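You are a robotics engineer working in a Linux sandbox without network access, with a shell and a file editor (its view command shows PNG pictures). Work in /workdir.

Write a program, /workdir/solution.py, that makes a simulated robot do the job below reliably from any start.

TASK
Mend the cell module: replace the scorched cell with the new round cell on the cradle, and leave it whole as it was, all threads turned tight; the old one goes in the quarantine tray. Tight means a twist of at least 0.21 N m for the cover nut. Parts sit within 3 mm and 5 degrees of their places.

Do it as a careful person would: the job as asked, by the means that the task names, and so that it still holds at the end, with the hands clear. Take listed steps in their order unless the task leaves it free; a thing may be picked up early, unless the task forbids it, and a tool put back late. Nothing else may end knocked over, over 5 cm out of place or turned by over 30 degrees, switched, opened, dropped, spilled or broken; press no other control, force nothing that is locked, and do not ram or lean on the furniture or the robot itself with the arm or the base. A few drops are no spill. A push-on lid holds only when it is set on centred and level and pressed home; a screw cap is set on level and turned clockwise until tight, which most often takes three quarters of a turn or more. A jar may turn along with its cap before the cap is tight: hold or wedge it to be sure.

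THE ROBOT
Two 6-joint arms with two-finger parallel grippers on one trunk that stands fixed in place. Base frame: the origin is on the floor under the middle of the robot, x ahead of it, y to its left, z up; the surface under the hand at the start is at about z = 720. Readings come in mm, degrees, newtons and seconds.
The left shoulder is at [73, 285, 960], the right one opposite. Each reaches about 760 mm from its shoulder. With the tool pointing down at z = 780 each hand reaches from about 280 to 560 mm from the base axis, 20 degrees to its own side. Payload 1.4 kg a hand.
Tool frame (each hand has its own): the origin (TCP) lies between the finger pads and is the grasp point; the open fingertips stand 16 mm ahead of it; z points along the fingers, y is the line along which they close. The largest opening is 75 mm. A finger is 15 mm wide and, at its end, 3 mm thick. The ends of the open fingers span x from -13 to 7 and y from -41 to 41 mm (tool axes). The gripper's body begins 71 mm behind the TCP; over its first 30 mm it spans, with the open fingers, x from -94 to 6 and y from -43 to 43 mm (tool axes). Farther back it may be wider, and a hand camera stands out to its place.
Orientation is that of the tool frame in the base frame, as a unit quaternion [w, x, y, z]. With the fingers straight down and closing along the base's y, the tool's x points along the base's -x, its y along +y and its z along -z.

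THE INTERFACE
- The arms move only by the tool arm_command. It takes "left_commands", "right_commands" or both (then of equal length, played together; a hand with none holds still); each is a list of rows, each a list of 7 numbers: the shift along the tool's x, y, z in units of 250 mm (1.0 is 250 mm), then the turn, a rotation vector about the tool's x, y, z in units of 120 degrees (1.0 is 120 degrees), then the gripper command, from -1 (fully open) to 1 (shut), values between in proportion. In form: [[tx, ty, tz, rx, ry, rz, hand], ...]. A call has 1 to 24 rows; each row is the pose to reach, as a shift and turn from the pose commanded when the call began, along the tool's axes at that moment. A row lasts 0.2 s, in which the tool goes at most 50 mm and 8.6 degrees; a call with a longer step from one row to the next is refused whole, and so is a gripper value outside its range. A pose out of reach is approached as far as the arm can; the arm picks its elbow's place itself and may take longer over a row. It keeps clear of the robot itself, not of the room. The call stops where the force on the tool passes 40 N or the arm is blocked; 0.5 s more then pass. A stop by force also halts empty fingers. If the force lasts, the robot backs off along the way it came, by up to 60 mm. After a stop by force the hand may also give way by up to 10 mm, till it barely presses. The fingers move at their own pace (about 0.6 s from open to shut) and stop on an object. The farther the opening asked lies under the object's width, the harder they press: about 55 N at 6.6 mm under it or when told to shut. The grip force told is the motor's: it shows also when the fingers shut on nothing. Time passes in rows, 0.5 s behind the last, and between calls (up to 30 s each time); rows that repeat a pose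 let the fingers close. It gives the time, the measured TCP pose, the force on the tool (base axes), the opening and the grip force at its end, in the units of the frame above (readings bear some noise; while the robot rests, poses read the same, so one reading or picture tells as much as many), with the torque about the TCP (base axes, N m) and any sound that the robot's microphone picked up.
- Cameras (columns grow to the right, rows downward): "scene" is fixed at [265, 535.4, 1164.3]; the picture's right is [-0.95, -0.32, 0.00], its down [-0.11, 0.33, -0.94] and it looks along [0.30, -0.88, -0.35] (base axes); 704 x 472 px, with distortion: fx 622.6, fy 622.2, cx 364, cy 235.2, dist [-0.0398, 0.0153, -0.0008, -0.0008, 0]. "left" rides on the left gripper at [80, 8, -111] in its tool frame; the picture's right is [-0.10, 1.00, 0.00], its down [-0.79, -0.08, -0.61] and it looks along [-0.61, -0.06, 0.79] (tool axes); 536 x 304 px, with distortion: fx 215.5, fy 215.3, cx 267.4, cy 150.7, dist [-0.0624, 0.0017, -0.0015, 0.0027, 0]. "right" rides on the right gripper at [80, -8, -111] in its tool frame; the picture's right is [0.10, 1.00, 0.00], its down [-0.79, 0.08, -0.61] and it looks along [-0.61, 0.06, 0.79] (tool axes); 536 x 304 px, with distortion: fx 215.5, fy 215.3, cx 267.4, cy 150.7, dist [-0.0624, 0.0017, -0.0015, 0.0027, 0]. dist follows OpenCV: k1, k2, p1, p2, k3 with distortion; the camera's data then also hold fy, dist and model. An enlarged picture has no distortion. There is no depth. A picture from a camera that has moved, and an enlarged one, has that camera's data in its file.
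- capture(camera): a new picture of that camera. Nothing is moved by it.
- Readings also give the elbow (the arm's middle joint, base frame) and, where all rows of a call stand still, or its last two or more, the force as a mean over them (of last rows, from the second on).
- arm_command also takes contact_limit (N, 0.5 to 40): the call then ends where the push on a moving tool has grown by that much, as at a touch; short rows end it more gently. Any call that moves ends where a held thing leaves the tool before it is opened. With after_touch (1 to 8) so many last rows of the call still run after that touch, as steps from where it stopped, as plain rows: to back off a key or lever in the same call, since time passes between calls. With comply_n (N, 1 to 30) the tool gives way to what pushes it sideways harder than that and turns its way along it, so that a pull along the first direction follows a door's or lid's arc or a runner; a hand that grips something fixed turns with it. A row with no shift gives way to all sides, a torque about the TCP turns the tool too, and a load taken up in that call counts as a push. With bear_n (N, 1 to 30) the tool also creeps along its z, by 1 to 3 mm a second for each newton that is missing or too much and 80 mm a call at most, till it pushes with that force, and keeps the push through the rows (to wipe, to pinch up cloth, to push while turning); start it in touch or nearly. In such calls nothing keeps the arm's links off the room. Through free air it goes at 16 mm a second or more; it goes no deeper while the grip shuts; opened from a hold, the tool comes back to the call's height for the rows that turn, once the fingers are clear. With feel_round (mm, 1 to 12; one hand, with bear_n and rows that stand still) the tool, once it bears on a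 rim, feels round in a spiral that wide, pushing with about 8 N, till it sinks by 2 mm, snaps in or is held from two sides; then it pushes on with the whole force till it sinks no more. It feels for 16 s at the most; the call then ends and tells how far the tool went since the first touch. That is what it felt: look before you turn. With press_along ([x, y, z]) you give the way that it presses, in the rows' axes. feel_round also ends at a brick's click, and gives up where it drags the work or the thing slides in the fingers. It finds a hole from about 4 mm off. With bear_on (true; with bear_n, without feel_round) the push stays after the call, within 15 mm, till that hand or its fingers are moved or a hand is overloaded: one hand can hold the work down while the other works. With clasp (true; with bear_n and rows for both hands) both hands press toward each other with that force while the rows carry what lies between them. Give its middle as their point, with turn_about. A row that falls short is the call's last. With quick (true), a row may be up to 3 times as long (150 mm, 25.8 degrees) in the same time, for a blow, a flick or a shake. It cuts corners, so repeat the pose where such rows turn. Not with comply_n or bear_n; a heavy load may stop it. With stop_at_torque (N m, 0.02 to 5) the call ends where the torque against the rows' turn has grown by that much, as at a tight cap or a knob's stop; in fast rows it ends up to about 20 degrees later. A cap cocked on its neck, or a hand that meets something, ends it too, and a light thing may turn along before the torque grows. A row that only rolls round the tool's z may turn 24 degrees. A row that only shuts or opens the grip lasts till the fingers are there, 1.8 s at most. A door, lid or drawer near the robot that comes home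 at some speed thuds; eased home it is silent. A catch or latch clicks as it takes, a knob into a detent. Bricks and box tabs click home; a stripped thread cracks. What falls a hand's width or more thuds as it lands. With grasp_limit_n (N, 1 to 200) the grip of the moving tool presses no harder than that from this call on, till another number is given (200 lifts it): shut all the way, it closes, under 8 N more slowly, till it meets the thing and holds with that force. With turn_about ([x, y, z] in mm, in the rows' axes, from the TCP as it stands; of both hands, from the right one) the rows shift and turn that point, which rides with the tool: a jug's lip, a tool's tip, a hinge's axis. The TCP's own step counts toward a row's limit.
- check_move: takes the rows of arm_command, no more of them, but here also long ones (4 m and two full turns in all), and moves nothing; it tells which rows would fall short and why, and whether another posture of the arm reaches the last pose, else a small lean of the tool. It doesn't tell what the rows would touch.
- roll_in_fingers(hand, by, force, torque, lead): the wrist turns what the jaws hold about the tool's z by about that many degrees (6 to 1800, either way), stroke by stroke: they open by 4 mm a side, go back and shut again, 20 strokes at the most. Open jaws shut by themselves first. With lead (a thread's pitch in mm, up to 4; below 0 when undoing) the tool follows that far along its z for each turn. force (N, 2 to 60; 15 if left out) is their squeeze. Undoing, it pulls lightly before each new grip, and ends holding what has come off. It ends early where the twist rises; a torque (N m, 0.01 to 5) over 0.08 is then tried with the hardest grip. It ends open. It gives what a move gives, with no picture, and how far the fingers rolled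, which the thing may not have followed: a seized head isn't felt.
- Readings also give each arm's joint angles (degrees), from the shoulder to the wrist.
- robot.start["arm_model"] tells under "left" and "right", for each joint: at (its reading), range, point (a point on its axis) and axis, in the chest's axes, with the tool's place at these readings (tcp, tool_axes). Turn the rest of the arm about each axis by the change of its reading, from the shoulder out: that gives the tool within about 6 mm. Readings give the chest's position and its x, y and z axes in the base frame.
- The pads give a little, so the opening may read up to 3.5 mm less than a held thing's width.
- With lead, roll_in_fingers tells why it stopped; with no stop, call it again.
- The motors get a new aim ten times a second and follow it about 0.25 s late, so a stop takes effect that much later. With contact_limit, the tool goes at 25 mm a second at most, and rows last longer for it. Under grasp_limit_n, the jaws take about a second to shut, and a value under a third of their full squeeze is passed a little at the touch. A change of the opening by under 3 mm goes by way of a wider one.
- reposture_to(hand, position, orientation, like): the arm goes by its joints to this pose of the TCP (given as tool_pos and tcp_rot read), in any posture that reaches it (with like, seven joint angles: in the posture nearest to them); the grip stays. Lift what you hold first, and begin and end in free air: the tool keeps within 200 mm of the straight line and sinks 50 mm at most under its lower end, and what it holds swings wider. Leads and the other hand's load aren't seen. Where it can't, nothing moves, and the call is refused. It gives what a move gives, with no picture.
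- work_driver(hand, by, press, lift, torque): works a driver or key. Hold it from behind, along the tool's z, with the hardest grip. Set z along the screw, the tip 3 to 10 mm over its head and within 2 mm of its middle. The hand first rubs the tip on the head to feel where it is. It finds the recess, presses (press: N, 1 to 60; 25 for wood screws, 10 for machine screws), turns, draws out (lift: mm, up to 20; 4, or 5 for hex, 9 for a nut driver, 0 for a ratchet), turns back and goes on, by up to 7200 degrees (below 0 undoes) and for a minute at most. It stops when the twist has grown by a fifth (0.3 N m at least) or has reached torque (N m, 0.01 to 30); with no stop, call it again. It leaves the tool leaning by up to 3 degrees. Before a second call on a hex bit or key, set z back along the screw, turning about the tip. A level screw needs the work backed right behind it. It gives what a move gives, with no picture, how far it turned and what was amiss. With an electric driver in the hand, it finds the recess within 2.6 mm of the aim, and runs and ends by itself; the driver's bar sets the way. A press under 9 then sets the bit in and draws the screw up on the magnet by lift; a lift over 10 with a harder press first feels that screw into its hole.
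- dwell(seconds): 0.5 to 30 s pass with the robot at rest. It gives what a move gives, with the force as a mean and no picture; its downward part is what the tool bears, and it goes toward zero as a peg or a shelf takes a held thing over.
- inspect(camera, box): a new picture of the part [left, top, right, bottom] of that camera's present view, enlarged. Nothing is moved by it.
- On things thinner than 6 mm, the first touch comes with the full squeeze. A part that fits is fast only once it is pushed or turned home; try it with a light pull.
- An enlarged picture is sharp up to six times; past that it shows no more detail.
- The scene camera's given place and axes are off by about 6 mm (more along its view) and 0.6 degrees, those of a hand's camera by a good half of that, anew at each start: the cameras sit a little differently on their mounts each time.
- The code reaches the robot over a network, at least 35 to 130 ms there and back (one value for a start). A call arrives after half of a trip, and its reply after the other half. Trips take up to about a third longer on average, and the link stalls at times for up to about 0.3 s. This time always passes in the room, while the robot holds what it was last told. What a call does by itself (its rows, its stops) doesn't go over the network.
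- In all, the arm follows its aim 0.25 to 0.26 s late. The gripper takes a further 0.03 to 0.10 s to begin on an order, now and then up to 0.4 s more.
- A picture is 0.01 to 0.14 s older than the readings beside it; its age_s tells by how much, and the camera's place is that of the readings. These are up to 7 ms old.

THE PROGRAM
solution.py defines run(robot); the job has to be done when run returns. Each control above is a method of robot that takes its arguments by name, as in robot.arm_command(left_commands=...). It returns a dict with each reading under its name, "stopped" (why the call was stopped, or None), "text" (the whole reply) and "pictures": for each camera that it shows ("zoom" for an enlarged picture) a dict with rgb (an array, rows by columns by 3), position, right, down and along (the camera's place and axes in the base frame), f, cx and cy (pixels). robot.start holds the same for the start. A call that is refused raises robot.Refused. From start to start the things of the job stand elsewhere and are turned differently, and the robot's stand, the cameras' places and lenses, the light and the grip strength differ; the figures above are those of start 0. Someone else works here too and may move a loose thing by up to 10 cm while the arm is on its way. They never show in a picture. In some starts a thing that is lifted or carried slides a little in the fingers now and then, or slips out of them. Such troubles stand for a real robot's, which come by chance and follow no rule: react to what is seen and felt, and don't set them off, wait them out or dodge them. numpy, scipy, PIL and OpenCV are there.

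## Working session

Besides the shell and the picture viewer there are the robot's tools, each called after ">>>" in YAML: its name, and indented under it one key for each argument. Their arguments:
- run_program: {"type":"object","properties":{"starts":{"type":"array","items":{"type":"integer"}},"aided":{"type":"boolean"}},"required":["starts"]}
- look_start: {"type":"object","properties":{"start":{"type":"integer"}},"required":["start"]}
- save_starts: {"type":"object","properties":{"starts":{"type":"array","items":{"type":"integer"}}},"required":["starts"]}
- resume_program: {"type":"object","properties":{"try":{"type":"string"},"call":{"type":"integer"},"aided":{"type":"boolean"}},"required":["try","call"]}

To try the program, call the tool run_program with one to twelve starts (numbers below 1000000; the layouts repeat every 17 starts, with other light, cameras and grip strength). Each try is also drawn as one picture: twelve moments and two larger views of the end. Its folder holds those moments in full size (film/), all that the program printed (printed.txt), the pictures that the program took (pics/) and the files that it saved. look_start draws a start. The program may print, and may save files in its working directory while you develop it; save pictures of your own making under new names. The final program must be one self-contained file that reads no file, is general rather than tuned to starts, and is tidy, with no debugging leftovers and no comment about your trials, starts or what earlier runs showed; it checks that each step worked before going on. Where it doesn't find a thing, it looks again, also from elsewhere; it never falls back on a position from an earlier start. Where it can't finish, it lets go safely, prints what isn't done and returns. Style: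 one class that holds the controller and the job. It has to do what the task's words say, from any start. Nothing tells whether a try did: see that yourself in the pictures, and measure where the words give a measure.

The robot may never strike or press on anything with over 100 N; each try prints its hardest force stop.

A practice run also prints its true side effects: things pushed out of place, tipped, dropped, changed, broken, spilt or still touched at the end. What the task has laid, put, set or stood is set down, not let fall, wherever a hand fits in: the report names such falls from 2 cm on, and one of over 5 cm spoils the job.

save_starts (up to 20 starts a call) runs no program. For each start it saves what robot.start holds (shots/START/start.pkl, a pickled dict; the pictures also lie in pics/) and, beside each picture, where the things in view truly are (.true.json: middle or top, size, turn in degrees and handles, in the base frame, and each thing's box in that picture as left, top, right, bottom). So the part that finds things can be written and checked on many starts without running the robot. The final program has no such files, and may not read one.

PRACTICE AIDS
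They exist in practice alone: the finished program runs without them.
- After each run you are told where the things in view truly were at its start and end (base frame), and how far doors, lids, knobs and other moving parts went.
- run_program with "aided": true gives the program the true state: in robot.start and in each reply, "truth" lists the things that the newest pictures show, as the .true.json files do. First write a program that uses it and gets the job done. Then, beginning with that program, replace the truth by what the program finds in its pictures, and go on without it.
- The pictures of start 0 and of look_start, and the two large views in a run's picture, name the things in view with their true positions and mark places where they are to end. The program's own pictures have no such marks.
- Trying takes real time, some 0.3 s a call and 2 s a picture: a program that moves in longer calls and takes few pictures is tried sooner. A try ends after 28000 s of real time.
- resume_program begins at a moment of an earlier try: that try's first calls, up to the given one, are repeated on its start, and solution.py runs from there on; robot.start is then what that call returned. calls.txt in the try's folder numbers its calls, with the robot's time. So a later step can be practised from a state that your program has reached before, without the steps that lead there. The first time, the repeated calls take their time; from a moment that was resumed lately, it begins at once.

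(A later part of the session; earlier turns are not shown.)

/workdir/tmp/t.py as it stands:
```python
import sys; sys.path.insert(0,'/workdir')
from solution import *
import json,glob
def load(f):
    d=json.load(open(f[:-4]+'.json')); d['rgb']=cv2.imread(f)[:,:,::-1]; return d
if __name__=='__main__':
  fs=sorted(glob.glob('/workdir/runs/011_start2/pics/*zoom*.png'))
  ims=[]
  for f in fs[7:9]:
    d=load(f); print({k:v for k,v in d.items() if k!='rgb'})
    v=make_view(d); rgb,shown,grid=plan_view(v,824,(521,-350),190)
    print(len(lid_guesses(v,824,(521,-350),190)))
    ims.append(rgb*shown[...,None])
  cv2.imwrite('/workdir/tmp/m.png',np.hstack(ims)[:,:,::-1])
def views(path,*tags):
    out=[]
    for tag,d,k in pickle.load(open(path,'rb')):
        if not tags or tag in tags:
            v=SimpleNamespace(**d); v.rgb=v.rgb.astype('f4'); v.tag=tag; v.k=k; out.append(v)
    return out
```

```bash
cd /workdir && cat src/60_control.py src/62_plan.py
```

```text
class CellModuleRepair:
    """Drives the two arms by their joints, keeps a map of the things on the table, and does the job."""

    def __init__(self, robot):
        self.robot = robot
        self.things = {}
        self.random = np.random.default_rng(0)
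        self.arms = [self.make_arm(name, side) for name, side in (("left", 1), ("right", -1))]
        self.read(robot.start)
        for arm in self.arms:
            arm.aim = arm.joints.copy()
            arm.lens = make_view(robot.start["pictures"][arm.name])
            arm.mount = arm.finger_mount = inv(arm.read_pose) @ arm.lens.pose

    def make_arm(self, name, side):
        start = self.robot.start
        points = np.array(start["arm_model"][name]["point"]) + start["chest position"]
        return SimpleNamespace(name=name, side=side, root=np.r_[points[0, :2], points[1, 2]], joints=None,
                               play=np.zeros(6), lag=np.array([FRICTION_LAG, FRICTION_LAG + LIFTING_LAG]), opening=OPENING, held=None,
                               terms=np.r_[np.zeros(6), 0.05, 0.05, 0.4, PLAY], sightings=[])

    # ------------------------------------------------------------ readings and motion

    def read(self, reply):
        for arm in self.arms:
            if f"{arm.name}_tool_pos" in reply:
                joints = np.delete(np.array(reply[f"{arm.name}_joint angles"], float), 2)
                if arm.joints is not None:
                    arm.play = np.clip(arm.play + (joints - arm.joints) / PLAY, -1, 1)
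                arm.joints = joints
                arm.read_pose = frame(forward(arm, joints)[:3, :3], reply[f"{arm.name}_tool_pos"])
                arm.gap, arm.squeeze = reply[f"{arm.name}_finger_gap"], reply[f"{arm.name}_gripper_force"]
                arm.force, arm.moment = (np.array(reply[f"{arm.name}_{key}"], float) for key in ("wrist_force", "moment"))
        return reply

    def call(self, control, **arguments):
        return self.read(getattr(self.robot, control)(**arguments))

    @staticmethod
    def correction(arm, joints, play, terms=None):
        """What takes a pose as it is read to where it truly is."""
        return forward(arm, joints + joint_errors(arm, joints, play, terms)) @ inv(forward(arm, joints))

    def tool(self, arm):
        """The true pose of the tool."""
        return self.correction(arm, arm.joints, arm.play) @ arm.read_pose

    def send(self, arm, aims, opening=None, **options):
        """Set the fingers, then give the motors these aims, a row each or more; False if it was stopped."""
        last, stride = forward(arm, arm.aim), 3 if options.get("quick") else 1
        poses = [] if opening is None else [last]
        arm.opening = arm.opening if opening is None else float(np.clip(opening, 0, OPENING))
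        for pose in forward(arm, np.array(aims)):
            length, angle = apart(last, pose)
            count = int(np.ceil(max(length / 45, angle / 7.8, 1e-6) / stride))
            poses += [blend(last, pose, (step + 1) / count) for step in range(count)]
            last = pose
        for first in range(0, len(poses), 24):
            start = inv(forward(arm, arm.aim))
            rows = [np.r_[untwist(start @ pose) / np.repeat([250, 120], 3), 1 - 2 * arm.opening / OPENING].tolist()
                    for pose in poses[first:first + 24]]
            self.last = self.call("arm_command", **{f"{arm.name}_commands": rows}, **options)
            if self.last["stopped"]:
                arm.aim = arm.joints.copy()
                return False
            arm.aim = inverse(arm, poses[first:first + 24][-1])
        return True

    @staticmethod
    def lead(arm, joints, way):
        """How far the aims must lie from the joints to bear what is held and to move each joint its way."""
        lead = way * np.where(way > 0, arm.lag[0], arm.lag[1])
        if arm.held:
            heights = forward(arm, joints + np.vstack([np.zeros(6), 0.1 * np.eye(6)]))[:, 2, 3]
            lead += np.degrees(arm.held.weight * (heights[1:] - heights[0]) / np.radians(100) / STIFFNESS)
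        return lead

    def follow(self, arm, path, opening=None, free=False, **options):
        """Follow a path of joint readings; if it runs through free air, learn the joints' friction from how it ends."""
        aims, trail = [], arm.joints.copy()
        for joints in path:
            trail = np.clip(trail, joints - 0.15, joints + 0.15)
            aims.append(joints + self.lead(arm, joints, (joints - trail) / 0.15))
        recent = path[-1] - (path[-4] if len(path) > 3 else arm.joints)
        if not self.send(arm, np.clip(aims, JOINT_LOW + (0, 0, 3, 0, 0, 0), JOINT_HIGH), opening, **options):
            return False
        if free:
            short = np.clip(path[-1] - arm.joints, -0.5, 0.5)
            arm.lag += 0.25 * np.array([short * (recent > 0.4), -short * (recent < -0.4)])
            arm.lag = np.clip(arm.lag, 0.3 * FRICTION_LAG, 2 * FRICTION_LAG)
        return True

    def grip(self, arm, opening):
        self.send(arm, [arm.aim], opening)

    def anchor(self, arm):
        """Make the motors' aim known by naming the present pose as the one to reach."""
        pose = forward(arm, arm.joints)
        aim = arm.joints.copy()
        try:
            self.call("reposture_to", hand=arm.name, position=pose[:3, 3].tolist(),
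                      orientation=np.roll(Rotation.from_matrix(pose[:3, :3]).as_quat(), 1).tolist())
            arm.aim = aim
        except self.robot.Refused:
            pass

    # ------------------------------------------------------------ cameras

    def hand_view(self, arm, view):
        """Add the true place of the camera, and what its hand hides, to a picture just taken."""
        view.hand, view.read_pose, view.joints, view.play = arm.name, arm.read_pose, arm.joints, arm.play
        view.pose, view.hulls = self.camera(arm, view), self.hulls(arm)
        return view

    def camera(self, arm, view, values=None):
        """The true pose of a hand's camera when it took a picture."""
        terms, mount = (arm.terms, arm.mount) if values is None else values
        return self.correction(arm, view.joints, view.play, terms) @ view.read_pose @ mount

    def enlarge(self, camera, lens, pixels):
        """An enlarged picture of the part of a camera's view that holds these pixels."""
        low, high = np.clip(pixels.min(0), 0, lens.size), np.clip(pixels.max(0), 0, lens.size)
        half = lens.size / 2 * np.clip(((high - low) / lens.size).max(), 1 / 6, 1)
        middle = np.clip((low + high) / 2, half, lens.size - half)
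        box = np.round(np.r_[middle - half, middle + half]).astype(int).tolist()
        return make_view(self.call("inspect", camera=camera, box=box)["pictures"]["zoom"])

    def snap(self, arm, points=None, border=8.0):
        """A picture from a hand's camera: the whole view, or enlarged on these points."""
        if points is None:
            return self.hand_view(arm, make_view(self.call("capture", camera=arm.name)["pictures"][arm.name]))
        seen = carry(inv(self.tool(arm) @ arm.mount), points)
        pixels = project(arm.lens, np.vstack([seen + border * way for way in (X, -X, Y, -Y)]))
        pixels = pixels[pixels[:, 0] > -1e4] if (pixels[:, 0] > -1e4).any() else np.array([(0, 0), arm.lens.size])
        return self.hand_view(arm, self.enlarge(arm.name, arm.lens, pixels))

    def find_mount(self, arm):
        """Measure where the camera sits on the hand from its picture of the fingers."""
        shape = finger_outline(arm.gap)
        view = self.snap(arm, carry(self.tool(arm), np.vstack([rows[:, :3] for rows, _ in shape.marks])))
        view.hulls = []
        fits = [fit_edges(view, shape, self.tool(arm) @ shift(*offset), (4, 4, 4, 0.02, 0.02, 0.02), 6)
                for offset in np.vstack([np.zeros(3), 4 * np.eye(3), -4 * np.eye(3)])]
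        fit = max(fits, key=lambda fit: fit.count)
        if fit.support > 0.8:
            arm.mount = arm.finger_mount = inv(fit.pose) @ view.pose
        return fit.support > 0.8

    def calibrate(self, module):
        """Fit the arms' joint errors and camera mounts to their sightings of the level module; returns its pose."""
        pivot = shift(z=80)
        typical = np.r_[np.zeros(6), 0.05, 0.05, 0.4, PLAY, np.zeros(6)]
        doubt = np.r_[[2.0] * 6, 0.06, 0.08, 0.5, 0.02 + 0.4 * PLAY, [0.5] * 3, [0.35] * 3]

        def mount_of(arm, values):
            return twist(values[15:]) @ arm.finger_mount

        def misses(values):
            place = module @ twist([values[0], values[1], 0, 0, 0, values[2]])
            parts = []
            for arm, own in zip(self.arms, values[3:].reshape(2, -1)):
                parts.append((own - typical) / doubt)
                for view, seen, noise in arm.sightings:
                    camera = self.camera(arm, view, (own[:15], mount_of(arm, own)))
                    parts.append(untwist(inv(place @ pivot) @ camera @ seen @ pivot) / noise)
            return np.concatenate(parts)

        found = least_squares(misses, np.r_[0, 0, 0, typical, typical], loss="soft_l1", f_scale=2.0)
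        for arm, own in zip(self.arms, found.x[3:].reshape(2, -1)):
            arm.terms, arm.mount = own[:15], mount_of(arm, own)
        self.fit_result = found
        return module @ twist([found.x[0], found.x[1], 0, 0, 0, found.x[2]])

    # ------------------------------------------------------------ paths

    def balls(self, arm, joints, gap=None):
        """Centres and radii of balls that fill the arm, its hand and what that holds."""
        joints = np.nan_to_num(joints + joint_errors(arm, joints))
        hand = hand_balls(arm.opening if gap is None else gap)
        if arm.held:
            hand = np.vstack([hand, np.c_[carry(arm.held.grasp, arm.held.balls[:, :3]), arm.held.balls[:, 3]]])
        centres, radii = arm_balls(arm, joints)
        return np.concatenate([carry(forward(arm, joints), hand[:, :3]), centres], -2), np.r_[hand[:, 3], radii]

    def room(self, arm, joints, ignore=(), gap=None):
        """The least distance from the arm to anything else, for each set of joint readings."""
        centres, radii = self.balls(arm, joints, gap)
        free = np.minimum(centres[..., 2] - TABLE, distance(TRUNK, centres))
        for name, thing in self.things.items():
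            if name not in ignore:
                free = np.minimum(free, distance(thing.shape, carry(inv(thing.pose), centres)))
        other = self.other(arm)
        theirs, sizes = self.balls(other, other.joints)
        for centre, size in zip(theirs[sizes > 10], sizes[sizes > 10]):
            free = np.minimum(free, np.linalg.norm(centres - centre, axis=-1) - size - 25)
        return np.where(leeway(joints) > 0, (free - radii).min(-1), -99.0)

    def other(self, arm):
        return self.arms[arm is self.arms[0]]

    def stepped(self, arm, corners, pace):
        """A path through these sets of joint readings in even steps of about so many millimetres."""
        path = [corners[0]]
        for first, second in zip(corners, corners[1:]):
            count = int(self.travel_length(arm, first, second) / pace) + 1
            path += list(np.linspace(first, second, count + 1)[1:])

    @staticmethod
    def travel_length(arm, first, second):
        poses = forward(arm, np.linspace(first, second, 4))
        return sum(max(length, 5.5 * angle) for length, angle in map(apart, poses, poses[1:]))

    def route(self, arm, goal, margin=20.0):
        """Corners of a free way from the present joint readings to the goal, or None."""
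        start, lift = arm.joints, np.array([0, -1.0, 0.2, 0.6, 0, 0])
        ends = self.room(arm, np.array([start, goal]))
        if ends[1] < -20:
            return None

        def free(corners):
            path = self.stepped(arm, corners, 10.0)
            gone = np.arange(len(path)) * 1.5
            needed = np.minimum(margin, np.minimum(ends[0] - 1 + gone, ends[1] - 1 + gone[::-1]))
            return (self.room(arm, path)[1:] > needed[1:]).all()

        ways = [[start, goal]] + [[start, start + lift * first, goal + lift * second, goal] for first, second in
                                  ((0, 6), (6, 0), (6, 6), (0, 14), (14, 0), (14, 14), (24, 24), (36, 36))]
        for spread in np.linspace(3, 25, 60):
            first, second = (end + lift * self.random.uniform(0, 30) + self.random.normal(0, spread, 6) for end in (start, goal))
            ways.append([start, first, second, goal])
        return next((way for way in ways if free(way)), None)

    def travel(self, arm, goal, pace=36.0):
        """Go to these joint readings round the things, speeding up and slowing down gently."""
        corners = self.route(arm, goal)
        if corners is None:
            raise Trouble(f"no free way for the {arm.name} arm")
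        fine = self.stepped(arm, corners, 2.0)
        gone, marks = 0.0, []
        while gone < len(fine) - 1:
            gone += min(pace / 2, 3 + 0.6 * gone, 1.5 + 0.4 * (len(fine) - 1 - gone))
            marks.append(min(int(gone), len(fine) - 1))
        if not self.follow(arm, fine[marks + [-1]], free=True):
            raise Trouble(f"the {arm.name} arm met something on its way")

    def slide(self, arm, pose, pace=8.0, **options):
        """Move the tool to a true pose along a straight line."""
        start = self.tool(arm)
        length, angle = apart(start, pose)
        count = int(max(length, 3 * angle) / pace) + 1
        path = solve(arm, np.array([blend(start, pose, (step + 1) / count) for step in range(count)]))
        if leeway(path).min() < -8:
            raise Trouble(f"the {arm.name} arm cannot reach there")
        return self.follow(arm, path, **options)

    def viewpoints(self, arm, points, count=600, near=70.0, far=220.0):
        """Joint readings, drawn at random, at which the hand's camera sees most of these points from a safe place."""
        middle, draw = points.mean(0), self.random.uniform
        facing = heading(middle - arm.root)
        poses = np.array([pointing_down(middle, facing, draw(-10, 50)) @ spin(X * draw(-20, 20)) @ spin(Z * draw(-100, 100))
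                          @ shift(draw(-110, 10), draw(-70, 70), -draw(near, far)) for _ in range(count)])
        joints = solve(arm, poses)
        good = (leeway(joints) > 6) & (self.room(arm, joints) > 45)
        lens = SimpleNamespace(**{**vars(arm.lens), "hulls": self.hulls(arm)})
        cameras = poses[good] @ arm.mount
        seen = in_sight(lens, carry(inv(cameras), points), 12).mean(-1)
        steep = unit(cameras[:, :3, 3] - middle)[:, 2]
        return joints[good][(seen > 0.85) & (steep > 0.55)]

    @staticmethod
    def hulls(arm):
        return [carry(inv(arm.mount), hull) for hull in hand_hulls(arm.gap)]

    def settle(self, arm, pose, point=(0, 0, 0), across=0.5, depth=1.5, tilt=0.8, tries=7):
        """Bring the tool close to a true pose, judged at a point that rides with it; the wrist takes up small errors."""
        weights = 1 / np.array([across, across, depth, tilt, tilt, 0.6 * tilt])
        extra = np.zeros(6)

        def miss(tool):
            return weights * np.r_[carry(pose, point) - carry(tool, point), angles(pose[:3, :3] @ tool[:3, :3].T)]

        for _ in range(tries):
            tool, before = self.tool(arm), arm.joints
            error = miss(tool)
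            if max(norm(error[:2]), np.abs(error[2:]).max()) < 1:
                return True
            nudged = forward(arm, before + 0.1 * np.eye(6)) @ inv(forward(arm, before)) @ tool
            slopes = np.array([error - miss(other) for other in nudged]).T / 0.1
            moving = np.ones(6, bool)
            for _ in range(6):
                step = np.linalg.lstsq(np.vstack([slopes * moving, np.diag(0.1 / LEAST_STEP)]), np.r_[error, np.zeros(6)], None)[0]
                short = np.where(moving, np.abs(step) / LEAST_STEP, np.inf)
                if short.min() >= 1:
                    break
                moving[short.argmin()] = False
            way = np.sign(step) * moving
            wanted = step * moving + (way - arm.play) * np.abs(way) * np.maximum(arm.terms[9:15], 0)
            extra = np.where(extra * way > 0, extra, 0)
            if not self.send(arm, [before + wanted + self.lead(arm, before, way) + extra] * 2):
                return False
            extra += way * 0.15 * (np.abs(arm.joints - before) < 0.4 * np.abs(wanted))
        return False
```

```bash
cd /workdir && cat tmp/dev.py tmp/exp1.py tmp/e.py; cat tmp/t6.py
```

```text
import pickle, time
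np.set_printoptions(precision=2,suppress=True,linewidth=170)
def draw(view,fits,name=None,k=1):
    im=cv2.resize(np.clip(view.rgb*170/np.percentile(view.rgb,95),0,255).astype('u1')[:,:,::-1],None,fx=k,fy=k,interpolation=cv2.INTER_CUBIC)
    for fit in (fits if isinstance(fits,list) else [fits]):
      if fit is not None and fit.count:
        for u,h in zip(project(view,carry(inv(view.pose)@fit.pose,fit.points)),fit.hits):
            cv2.circle(im,tuple(int(round(a)) for a in (u+.5)*k-.5),1 if k>1 else 0,(0,255,0) if h else (0,0,255),-1)
    if name: cv2.imwrite(name,im)
    return im
def tr(T,*names):
    for t in T or []:
        if any(n in t['name'] for n in names): print('   T',t['name'],t.get('centre'),t.get('yaw'),t.get('tilt'))
def truth_things(T):
    out={}
    for t in T or []:
        if 'centre' in t: out.setdefault(t['name'],[]).append(t)
    return out
def level(x,y,yaw,z=TABLE): return frame(turn(Z*yaw),(x,y,z))
def thing(shape,pose): return SimpleNamespace(shape=shape,pose=pose)
def save_state(j,name='state.pkl'):
    d={k:v for k,v in vars(j).items() if k not in('robot','fit_result','last')}
    def cv(o):
        if isinstance(o,SimpleNamespace): return ('NS',{k:cv(v) for k,v in vars(o).items() if k!='rgb'})
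        if isinstance(o,(Box,Drum,Shape)): return ('NT',type(o).__name__,[cv(v) for v in o])
        if isinstance(o,list): return ('L',[cv(v) for v in o])
        if isinstance(o,tuple): return ('T',[cv(v) for v in o])
        if isinstance(o,dict): return ('D',{k:cv(v) for k,v in o.items()})
        return ('V',o)
    pickle.dump(cv(d),open(name,'wb'))
def load_state(robot,name):
    def cv(o):
        t=o[0]
        if t=='NS': return SimpleNamespace(**{k:cv(v) for k,v in o[1].items()})
        if t=='NT': return globals()[o[1]](*[cv(v) for v in o[2]])
        if t=='L': return [cv(v) for v in o[1]]
        if t=='T': return tuple(cv(v) for v in o[1])
        if t=='D': return {k:cv(v) for k,v in o[1].items()}
        return o[1]
    j=CellModuleRepair.__new__(CellModuleRepair); vars(j).update(cv(pickle.load(open(name,'rb')))); j.robot=robot
    return j
def say(j,arm,tag,M=None):
    T=j.tool(arm); P=T if M is None else inv(M)@T
    print(tag,'p',P[:3,3].round(1),'yaw %.1f'%heading(-P[:3,0]),'z',P[:2,2].round(3),'F',arm.force.round(1),'M',arm.moment,'gap',arm.gap,arm.squeeze)
def brief(r): print('   >',' | '.join(l for l in r['text'].split('\n') if not l.startswith(('left_','right_','chest','time_s','truth')))[:600])
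def quick_cal(j,arm,M,n=7):
    j.find_mount(arm)
    pts=carry(M,[(x,y,z) for x in np.linspace(-110,110,9) for y in (-27,27) for z in (104,)])
    C=j.viewpoints(arm,pts,1500)
    w=np.array([3,1.5,1,1,1.5,.6]); ch=[C[0]]
    while len(ch)<n: ch.append(C[np.argmax(np.min([np.linalg.norm((C-c)*w,axis=1) for c in ch],0))])
    while ch:
        k=int(np.argmin([np.linalg.norm((c-arm.joints)*w) for c in ch])); q=ch.pop(k)
        j.travel(arm,q); v=j.snap(arm,carry(M,corners(WHOLE)),20 if len(arm.sightings)<3 else 6)
        G=[g if g[:3,0]@M[:3,0]>0 else g@spin(Z*180) for g in lid_guesses(v,824,M[:2,3],190)]
        fits=[fit_edges(v,WHOLE,g,(5,5,8,4,4,3),4,pivot=(0,0,104)) for g in G]
        if not fits: print('none'); continue
        f=max(fits,key=lambda f:f.count)
        if f.support>.7:
            arm.sightings.append((v,inv(v.pose)@f.pose,np.array([.4,.4,.4,.12,.1,.1])))
            M=j.calibrate(M); j.things['module'].pose=M
    print('cal',arm.terms,j.fit_result.cost)
    return M
VIEWS=[]
def keep(v,tag,**k):
    d=dict(vars(v)); d['rgb']=np.round(v.rgb).astype('u1'); VIEWS.append((tag,d,k)); pickle.dump(VIEWS,open('views.pkl','wb')); return v
def nut_grip(foot,yaw,lean):
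    drop=8.3*np.cos(np.radians(lean))+8.1*abs(np.sin(np.radians(lean)))
    return pointing_down(foot+Z*(3.5+drop),yaw,lean)@shift(2.5,0,-8)
def stroke_range(j,arm,foot):
    yaws=heading(foot-arm.root)+np.arange(-110,111,5.); best=None
    for lean in (8,13,18,24,30,36):
        q=solve(arm,np.array([nut_grip(foot+Z*4,y,lean) for y in yaws]))
        good=(leeway(q)>6)&(j.room(arm,q,['module'],42)>10)
        run=max(np.split(np.arange(len(yaws)),np.flatnonzero(~good)),key=len)[1:]
        if len(run)>6 and (best is None or 5*len(run)-1.2*lean>best[0]): best=(5*len(run)-1.2*lean,lean,yaws[run[0]],yaws[run[-1]])
    return best[1:]
def look_module(j,arm,shape,name=None):
    M=j.things['module'].pose
    v=j.snap(arm,carry(M,corners(shape)),6); f=fit_edges(v,shape,M,(3,3,3,1,1,1),4,pivot=(0,0,104))
    print('look',round(f.support,2),f.count,untwist(inv(M@shift(z=104))@f.pose@shift(z=104)))
    if name: draw(v,f,name)
    return f.pose
def unscrew(j,arm,x,shape):
    M=j.things['module'].pose; foot=carry(M,(x,0,104)); lean,lo,hi=stroke_range(j,arm,foot); print('range',lean,lo,hi); t0=time.time()
    mid=(lo+hi)/2
    j.grip(arm,46); j.travel(arm,solve(arm,nut_grip(foot+Z*35,mid,lean)))
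    foot=carry(look_module(j,arm,shape),(x,0,104))
    def arc(a,b,r0,r1):
        n=int(abs(b-a)/19)+1; s=np.r_[.3,np.arange(1,n),n-.3,n]/n
        return solve(arm,np.array([nut_grip(foot+Z*(r0+(r1-r0)*u),a+(b-a)*u,lean) for u in s]))
    j.slide(arm,nut_grip(foot,mid,lean)); a=mid; rise=0
    def err(a): return (j.tool(arm)@inv(nut_grip(foot+Z*rise,a,lean))@np.r_[foot+Z*12,1])[:3]-foot-Z*12
    for k in range(40):
        j.follow(arm,arc(a,lo,rise,rise),42,quick=True); e0=err(lo)
        j.follow(arm,arc(lo,hi,rise,rise+(hi-lo)/360),22,quick=True); rise+=(hi-lo)/360; a=hi
        print(k,'%.1f'%rise,e0.round(1),err(hi).round(1),arm.gap,arm.squeeze,arm.force,end='')
        if rise>5:
            T=j.tool(arm); j.slide(arm,shift(z=8)@T); up=j.tool(arm)[2,3]-T[2,3]; print(' up %.1f'%up,arm.force[2],end='')
            if up>2:
                j.slide(arm,shift(z=up+8)@T); up=j.tool(arm)[2,3]-T[2,3]; print(' up %.1f'%up,arm.force[2],end='')
                if up>7.5: break
                j.slide(arm,T)
        print()
    print('\nfree',time.time()-t0,j.last['time_s'])
    G=inv(nut_grip(foot+Z*rise,hi,lean))@frame(None,foot+Z*rise)
    j.slide(arm,shift(z=25)@j.tool(arm))
    v=j.snap(arm,carry(j.tool(arm)@G,corners(NUT)),10); f=fit_edges(v,NUT,j.tool(arm)@G,(3,.5,3,2,2,.01),3,pivot=(0,0,12)); draw(v,f,f'held{x}.png')
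    print('in hand',f.support,untwist(inv(G)@inv(j.tool(arm))@f.pose))
    return inv(j.tool(arm))@f.pose
def put(j,arm,G,P):
    T=P@inv(G); j.travel(arm,solve(arm,shift(z=25)@T)); j.slide(arm,shift(z=5)@T); j.slide(arm,shift(z=-5)@T,3)
    print('put',(j.tool(arm)@G)[:3,3]-P[:3,3],arm.force); j.grip(arm,min(75,arm.gap+18)); j.slide(arm,shift(z=45)@j.tool(arm))
def lookouts(arm):
    return [solve(arm,pointing_down((x,y*arm.side,z),yaw*arm.side,lean)) for x,y,z,yaw,lean in
        ((380,110,1020,0,24),(330,200,990,-15,0),(340,420,1000,12,6),(310,380,1020,-12,24))]
def sight(j,arm,M,border):
    v=j.snap(arm,carry(M,corners(WHOLE)),border)
    G=[g if g[:3,0]@M[:3,0]>0 else g@spin(Z*180) for g in lid_guesses(v,824,M[:2,3],190)]
    f=max([fit_edges(v,WHOLE,g,(5,5,8,4,4,3),4,pivot=(0,0,104)) for g in G+[M]],key=lambda f:f.count)
    keep(v,'sight'); print(arm.name[0],len(G),'%.2f'%f.support,f.count,untwist(inv(M@shift(z=104))@f.pose@shift(z=104)).round(1),file=LOG)
    if f.support>.7 and f.count>100:
        arm.sightings.append((v,inv(v.pose)@f.pose,np.array([.4,.4,.4,.12,.1,.1])*max(1,norm(v.pose[:3,3]-M[:3,3])/350)**2)); return f.pose
def flat(P): return level(*carry(P,(0,0,104))[:2],heading(P[:3,0]))
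def run(robot):
    global LOG; LOG=open('log.txt','w')
    t0=time.time(); j=CellModuleRepair(robot)
    for arm in j.arms: j.anchor(arm); print(j.find_mount(arm),arm.read_pose[:3,3],file=LOG)
    for arm in sorted(j.arms,key=lambda a:-abs(a.read_pose[1,3])): j.travel(arm,lookouts(arm)[-1])
    M=None
    for arm in j.arms:
        for y in (0,200,-200,400,-400):
            if M is not None or y*arm.side<0: continue
            v=keep(j.snap(arm,np.array([(510+a,y+b,824) for a in(-100,100) for b in (-130,130)])),'tile')
            G=lid_guesses(v,824,(510,y),260)
            if G:
                g=G[len(G)//2]; g=g if g[1,0]<0 else g@spin(Z*180); P=sight(j,arm,flat(g),50)
                if P is not None: M=flat(P)
    M=j.calibrate(M); j.things['module']=thing(WHOLE,M); wide=[]
    for arm in j.arms:
        for q in lookouts(arm):
            j.travel(arm,q); wide.append((arm,j.snap(arm)))
            if sight(j,arm,M,30 if len(arm.sightings)<2 else 10) is not None: M=j.things['module'].pose=j.calibrate(M)
    for arm,v in wide: v.pose=j.camera(arm,v); keep(v,'wide',M=M)
    save_state(j)
    print(M[:2,3],[len(a.sightings) for a in j.arms],time.strftime('%M:%S',time.gmtime(t0)),round(time.time()-t0))
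    for a in j.arms: print(a.terms,a.lag,file=LOG)
    LOG.close()
from t import *
import time
TB={14:(564,331,-45),12:(652,331,-53)}
ims=[]
for s in (14,12,6,9,0,13):
    V=views(f'/workdir/runs/022_start{s}/views.pkl','wide'); M=V[0].k['M']; t0=time.time()
    grid,bare,bright=table_map(V,M); G=board_guesses(grid,bare,bright); t1=time.time()
    im=np.zeros(bare.shape+(3,),'u1'); im[bright]=90; im[bare]=(200,150,120)
    px=lambda p:tuple(int(a) for a in (p[:2]-grid[0,0,:2])/5)
    res=[]
    for g in G:
        F=[fit_edges(v,BOARD_FACE,g,(25,8,3,3,.5,2),20,[(WHOLE,M)]) for v in V]; res.append((sum(f.count*(f.support>.6) for f in F),F))
        cv2.line(im,px(carry(g,(-210,0,0))),px(carry(g,(210,0,0))),(0,0,255))
    k=np.argmax([r[0] for r in res]); print(s,[r[0] for r in res],round(t1-t0,1),round(time.time()-t1,1))
    for f in res[k][1]:
        if f.support>.6 and s in(14,6): print('   ',f.count,round(f.support,2),f.pose[:3,3].round(),round(heading(f.pose[:3,0]),1),round(between(f.pose[:3,2],Z),1))
    f=max(res[k][1],key=lambda f:f.count); cv2.line(im,px(carry(f.pose,(-210,0,0))),px(carry(f.pose,(210,0,0))),(0,255,0),2)
    o='  tray'
    for v in V:
        F=[fit_edges(v,TRAY_OUTLINE,g,(15,15,2,.5,.5,12),12,[(WHOLE,M)]) for g in tray_guesses(v,(550,0),600)]
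        if F: f=max(F,key=lambda f:f.count); o+=' | %d %.2f %s %.0f'%(f.count,f.support,f.pose[:2,3].round(),heading(f.pose[:3,0]))
    print(o); o='  cell'
    for v in V:
        for g in cell_guesses(v,'green',(550,0),600,5,[(WHOLE,M)])[:2]: o+=' | %s %.0f %.1f'%(g[:3,3].round(),heading(g[:3,2]),cell_likeness(v,[g],'green')[0])
    print(o)
    ims.append(np.ascontiguousarray(im.transpose(1,0,2)[::-1,::-1][25:-35]))
cv2.imwrite('m.png',np.vstack([np.hstack(ims[:3]),np.hstack(ims[3:])]))
```

View /workdir/start0/pics/000_scene.png

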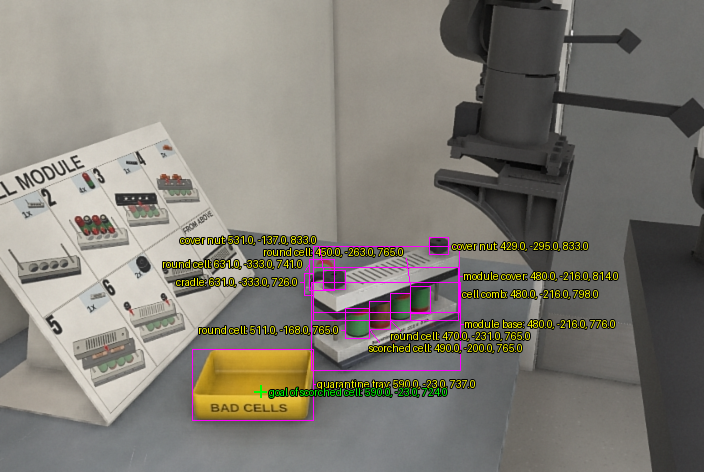

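```bash
cd /workdir && cat tmp/lay.py tmp/ik.py tmp/t.py; python3 tmp/lay.py 2>&1 | tail -30; ls runs shots; cat shots/0/pics/000_scene.true.json | head -c 2500
```

```text
from ik import truth
import numpy as np, cv2
ims=[]
for i in range(17):
    im=np.full((215,350,3),255,'u1'); f=lambda p:(int(175-p[1]*.27),int(240-p[0]*.27))
    for s in (300,-300):
        cv2.circle(im,f((60,s)),int(525*.27),(220,220,220)); 
    cv2.line(im,f((165,400)),f((165,-400)),(0,0,0))
    for t in truth(i):
        c={'module cover':(0,0,0),'quarantine tray':(0,170,220),'cradle':(0,160,0),'leaflet':(255,0,0)}.get(t['name'])
        if t['name']=='round cell' and t['tilt']==90:
            a=np.radians(t['yaw']-90); p=np.array(t['centre'][:2]); d=np.array([np.cos(a),np.sin(a)])*35; cv2.line(im,f(p-d),f(p+d),(0,160,0),6); cv2.circle(im,f(p+d),4,(0,0,255),-1)
        if c is None: continue
        a=np.radians(t['yaw']); R=np.array([[np.cos(a),-np.sin(a)],[np.sin(a),np.cos(a)]])
        P=[np.array(t['centre'][:2])+R@(np.array(t['size'][:2])*s/2) for s in ((1,1),(1,-1),(-1,-1),(-1,1))]
        cv2.polylines(im,[np.array([f(p) for p in P])],True,c)
    cv2.putText(im,str(i),(3,14),0,.5,(0,0,255)); im[:,-1]=0; im[-1]=0; ims.append(im)
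ims+=[ims[0]*0]*3
cv2.imwrite('m.png',np.vstack([np.hstack(ims[i:i+4]) for i in range(0,20,4)]))
import numpy as np, json
from scipy.spatial.transform import Rotation as Ro
LO=np.array([-148,-88,2,-88,2,-118.]);HI=np.array([173,118,175,88,178,118.])
L1=264.;L2=np.hypot(245,60);B=np.degrees(np.arctan2(60,245))
def ik(h,p,R):
    s=1 if h=='left' else -1
    C=p-166.3*R[:,2]-44*R[:,0]-np.array([60,300*s,960])
    a=np.arctan2(C[1],C[0]); er=np.array([np.cos(a),np.sin(a),0]); et=np.array([-er[1],er[0],0])
    z=R[:,2]; pitch=np.arctan2(z@er,-z[2])
    u=np.sin(pitch)*er-np.cos(pitch)*np.array([0,0,1.])
    W=C-74*u; r=W@er-20; hh=W[2]; d=np.hypot(r,hh)
    if d>L1+L2: return None,L1+L2-d
    bend=np.arccos((d*d-L1*L1-L2*L2)/(2*L1*L2))
    q2=np.arctan2(r,hh)-np.arctan2(L2*np.sin(bend),L1+L2*np.cos(bend))
    q2=np.degrees(q2);q3=np.degrees(bend)+B
    q4=180-np.degrees(pitch)-q2-q3
    side=np.degrees(np.arcsin(z@et))
    ax=np.cross(et,u)   # joint-5 axis, inward
    x=R[:,0]
    roll=np.degrees(np.arctan2(np.cross(ax,x)@z,ax@x))
    return np.array([-s*np.degrees(a),q2,q3,q4,90+s*side,-s*roll]),L1+L2-d
def down(yaw,lean=0,side=0):
    R0=np.diag([-1.,1,-1])
    return Ro.from_euler('z',yaw,degrees=True).as_matrix()@Ro.from_euler('y',-lean,degrees=True).as_matrix()@Ro.from_euler('x',side,degrees=True).as_matrix()@R0
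def truth(i):
    T={}
    for c in ['scene','left','right']:
        for t in json.load(open(f'/workdir/shots/{i}/pics/000_{c}.true.json'))['things']:
            T[(t['name'],tuple(t.get('centre',t.get('top'))))]=t
    return list(T.values())
if __name__=='__main__':
    import pickle
    np.set_printoptions(precision=1,suppress=True,linewidth=150)
    for i in (0,1):
      s=pickle.load(open(f'/workdir/shots/{i}/start.pkl','rb'))
      for h in('left','right'):
        q=s[h+'_tcp_rot'];print(ik(h,np.array(s[h+'_tool_pos']),Ro.from_quat(q[1:]+q[:1]).as_matrix()),s[h+'_joint angles'])
    for i in range(17):
        T=truth(i);o=f'{i:2d} '
        for n in('cover nut','module cover','scorched cell','quarantine tray','round cell'):
            for t in T:
                if t['name']==n and (n!='round cell' or t['tilt']==90):
                    c=t['centre'];o+=f" {n[:8]} L{np.hypot(c[0]-60,c[1]-300):.0f} R{np.hypot(c[0]-60,c[1]+300):.0f}"
                    if n=='module cover':
                        o+=f" relyaw L{(t['yaw']+90-np.degrees(np.arctan2(c[1]-300,c[0]-60))):.0f} R{(t['yaw']+90-np.degrees(np.arctan2(c[1]+300,c[0]-60))):.0f}"
                    if n=='round cell':
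                        o+=f" relyaw R{(t['yaw']-np.degrees(np.arctan2(c[1]+300,c[0]-60))):.0f}"
        print(o)
    for z in (833,790,740):
      for lean in (0,10,20,30,45,60,90):
        print(z,lean,[max([r for r in range(300,800,2) if ik('right',np.array([60+r,-300,z]),down(0,lean)@Ro.from_euler('z',roll,degrees=True).as_matrix())[0] is not None]) for roll in (0,45,90,115)])
import sys; sys.path.insert(0,'/workdir')
from solution import *
import json,glob
def load(f):
    d=json.load(open(f[:-4]+'.json')); d['rgb']=cv2.imread(f)[:,:,::-1]; return d
if __name__=='__main__':
  fs=sorted(glob.glob('/workdir/runs/011_start2/pics/*zoom*.png'))
  ims=[]
  for f in fs[7:9]:
    d=load(f); print({k:v for k,v in d.items() if k!='rgb'})
    v=make_view(d); rgb,shown,grid=plan_view(v,824,(521,-350),190)
    print(len(lid_guesses(v,824,(521,-350),190)))
    ims.append(rgb*shown[...,None])
  cv2.imwrite('/workdir/tmp/m.png',np.hstack(ims)[:,:,::-1])
def views(path,*tags):
    out=[]
    for tag,d,k in pickle.load(open(path,'rb')):
        if not tags or tag in tags:
            v=SimpleNamespace(**d); v.rgb=v.rgb.astype('f4'); v.tag=tag; v.k=k; out.append(v)
    return out
runs:
002_start1
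003_start5
004_start2
005_start2
006_start12
006_start16
007_start2
007_start9
008_start5
009_start0
009_start1
009_start3
009_start4
009_start6
009_start7
010_start2
011_start2
012_start2
013_start2
014_start2
015_start2
016_start2
017_start2
018_start2
019_start2
020_start2
021_start12
021_start14
021_start6
021_start8
022_start0
022_start12
022_start13
022_start14
022_start6
022_start9

shots:
0
1
10
11
12
13
14
15
16
2
3
4
5
6
7
8
9
{"time_s": 0.0, "things": [{"name": "module base", "centre": [480.0, -216.0, 776.0], "size": [220.0, 72.0, 112.0], "yaw": -123.0, "tilt": 0, "foot_top_z": [720.0, 832.0], "box": [311, 282, 460, 370]}, {"name": "round cell", "centre": [511.0, -168.0, 765.0], "size": [32.0, 32.0, 70.0], "yaw": -123.0, "tilt": 0, "foot_top_z": [730.0, 800.0], "box": [345, 308, 369, 338]}, {"name": "round cell", "centre": [470.0, -231.0, 765.0], "size": [32.0, 32.0, 70.0], "yaw": -123.0, "tilt": 0, "foot_top_z": [730.0, 800.0], "box": [390, 293, 410, 320]}, {"name": "round cell", "centre": [450.0, -263.0, 765.0], "size": [32.0, 32.0, 70.0], "yaw": -123.0, "tilt": 180, "foot_top_z": [730.0, 800.0], "box": [410, 286, 430, 313]}, {"name": "round cell", "centre": [631.0, -333.0, 741.0], "size": [32.0, 32.0, 70.0], "yaw": 16.0, "tilt": 90, "foot_top_z": [722.0, 760.0], "box": [309, 259, 334, 290]}, {"name": "cell comb", "centre": [480.0, -216.0, 798.0], "size": [220.0, 54.0, 12.0], "yaw": -123.0, "tilt": 0, "foot_top_z": [792.0, 804.0], "box": [313, 267, 458, 320]}, {"name": "module cover", "centre": [480.0, -216.0, 814.0], "size": [220.0, 54.0, 20.0], "yaw": -123.0, "tilt": 0, "foot_top_z": [804.0, 824.0], "box": [313, 246, 459, 312]}, {"name": "cover nut", "centre": [531.0, -137.0, 833.0], "size": [28.0, 27.0, 18.0], "yaw": -123.0, "tilt": 0, "foot_top_z": [824.0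, 842.0], "box": [323, 270, 345, 289]}, {"name": "cover nut", "centre": [429.0, -295.0, 833.0], "size": [28.0, 27.0, 18.0], "yaw": -123.0, "tilt": 0, "foot_top_z": [824.0, 842.0], "box": [429, 237, 448, 254]}, {"name": "scorched cell", "centre": [490.0, -200.0, 765.0], "size": [32.0, 32.0, 70.0], "yaw": -123.0, "tilt": 180, "foot_top_z": [730.0, 800.0], "box": [369, 301, 390, 329]}, {"name": "bin", "top": [590.0, -23.0, 724.0], "size": [124.0, 94.0], "yaw": -162.0}, {"name": "quarantine tray", "centre": [590.0, -23.0, 737.0], "size": [130.0, 100.0, 35.0], "yaw": -162.0, "tilt": 0, "foot_top_z": [720.0, 755.0], "box": [192, 349, 313, 420]}, {"name": "cradle", "centre": [631.0, -333.0, 726.0], "size": [60.0, 52.0, 12.0], "yaw": -74.0, "tilt": 0, "foot_top_z": [720.0, 732.0], "box": [304, 273, 313, 295]}]}
```

```bash
cd /workdir/tmp && python3 lay.py && python3 ik.py | head -24
```

```text
(array([47.8, 24. , 76.3, 79.1, 90.4, 47.1]), np.float64(75.05009550932641)) [47.8, 24.0, 0.0, 76.4, 79.1, 90.5, 47.1]
(array([-7.2,  1. , 99. , 79.7, 89.4, -8.3]), np.float64(136.18664543328583)) [-7.2, 1.0, 0.0, 99.0, 79.7, 89.4, -8.2]
(array([43.9, 16.3, 87. , 76.2, 90.3, 43.3]), np.float64(101.80568701070905)) [43.9, 16.3, 0.0, 87.0, 76.2, 90.4, 43.3]
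(array([ 8.4,  4.1, 88.4, 87.2, 89.5,  8.1]), np.float64(105.69783744977917)) [8.4, 4.0, 0.0, 88.5, 87.1, 89.5, 8.2]
 0  cover nu L643 R498 cover nu L700 R369 module c L665 R428 relyaw L18 R-44 scorched L659 R441 quaranti L621 R598 round ce L852 R572 relyaw R19
 1  cover nu L554 R513 cover nu L716 R505 module c L634 R500 relyaw L60 R-2 scorched L617 R501 quaranti L440 R560 round ce L776 R362 relyaw R32
 2  cover nu L730 R478 cover nu L861 R462 module c L792 R460 relyaw L44 R-5 scorched L780 R463 quaranti L504 R493 round ce L893 R617 relyaw R27
 3  cover nu L567 R536 cover nu L649 R416 module c L602 R470 relyaw L26 R-41 scorched L594 R482 quaranti L487 R651 round ce L864 R434 relyaw R43
 4  cover nu L610 R511 cover nu L696 R404 module c L648 R451 relyaw L28 R-35 scorched L639 R462 quaranti L475 R686 round ce L829 R445 relyaw R16
 5  cover nu L496 R571 cover nu L598 R462 module c L540 R511 relyaw L33 R-36 scorched L531 R521 quaranti L426 R654 round ce L684 R333 relyaw R-5
 6  cover nu L508 R776 cover nu L518 R625 module c L504 R699 relyaw L3 R-54 scorched L504 R714 round ce L755 R635 relyaw R-15
 7  cover nu L554 R762 cover nu L487 R577 module c L512 R669 relyaw L-21 R-81 scorched L520 R688 quaranti L568 R865 round ce L715 R642 relyaw R-49
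 8  cover nu L444 R623 cover nu L585 R571 module c L510 R590 relyaw L49 R-16 scorched L497 R595 round ce L768 R625 relyaw R-9
 9  cover nu L485 R541 cover nu L612 R456 module c L544 R491 relyaw L43 R-27 scorched L531 R500 round ce L783 R475 relyaw R-35
10  cover nu L602 R450 cover nu L783 R502 module c L692 R467 relyaw L74 R16 scorched L674 R463 quaranti L568 R587 round ce L871 R529 relyaw R19
11  cover nu L426 R650 cover nu L546 R570 module c L481 R604 relyaw L40 R-26 scorched L468 R612 round ce L764 R465 relyaw R-10
12  cover nu L446 R630 cover nu L512 R487 module c L471 R555 relyaw L21 R-50 scorched L465 R570 quaranti L322 R648 round ce L642 R618 relyaw R44
13  cover nu L443 R619 cover nu L549 R514 module c L491 R561 relyaw L35 R-34 scorched L480 R572 quaranti L583 R739 round ce L736 R615 relyaw R-23
14  cover nu L471 R549 cover nu L577 R434 module c L519 R485 relyaw L35 R-38 scorched L508 R497 quaranti L302 R614 round ce L656 R712 relyaw R17
15  cover nu L442 R601 cover nu L585 R544 module c L510 R565 relyaw L49 R-18 scorched L495 R571 quaranti L618 R730 round ce L701 R504 relyaw R20
16  cover nu L350 R593 cover nu L523 R579 module c L435 R579 relyaw L66 R-5 scorched L418 R580 quaranti L565 R828 round ce L766 R517 relyaw R24
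833 0 [478, 490, 520, 540]
833 10 [520, 532, 564, 582]
833 20 [564, 576, 606, 626]
```

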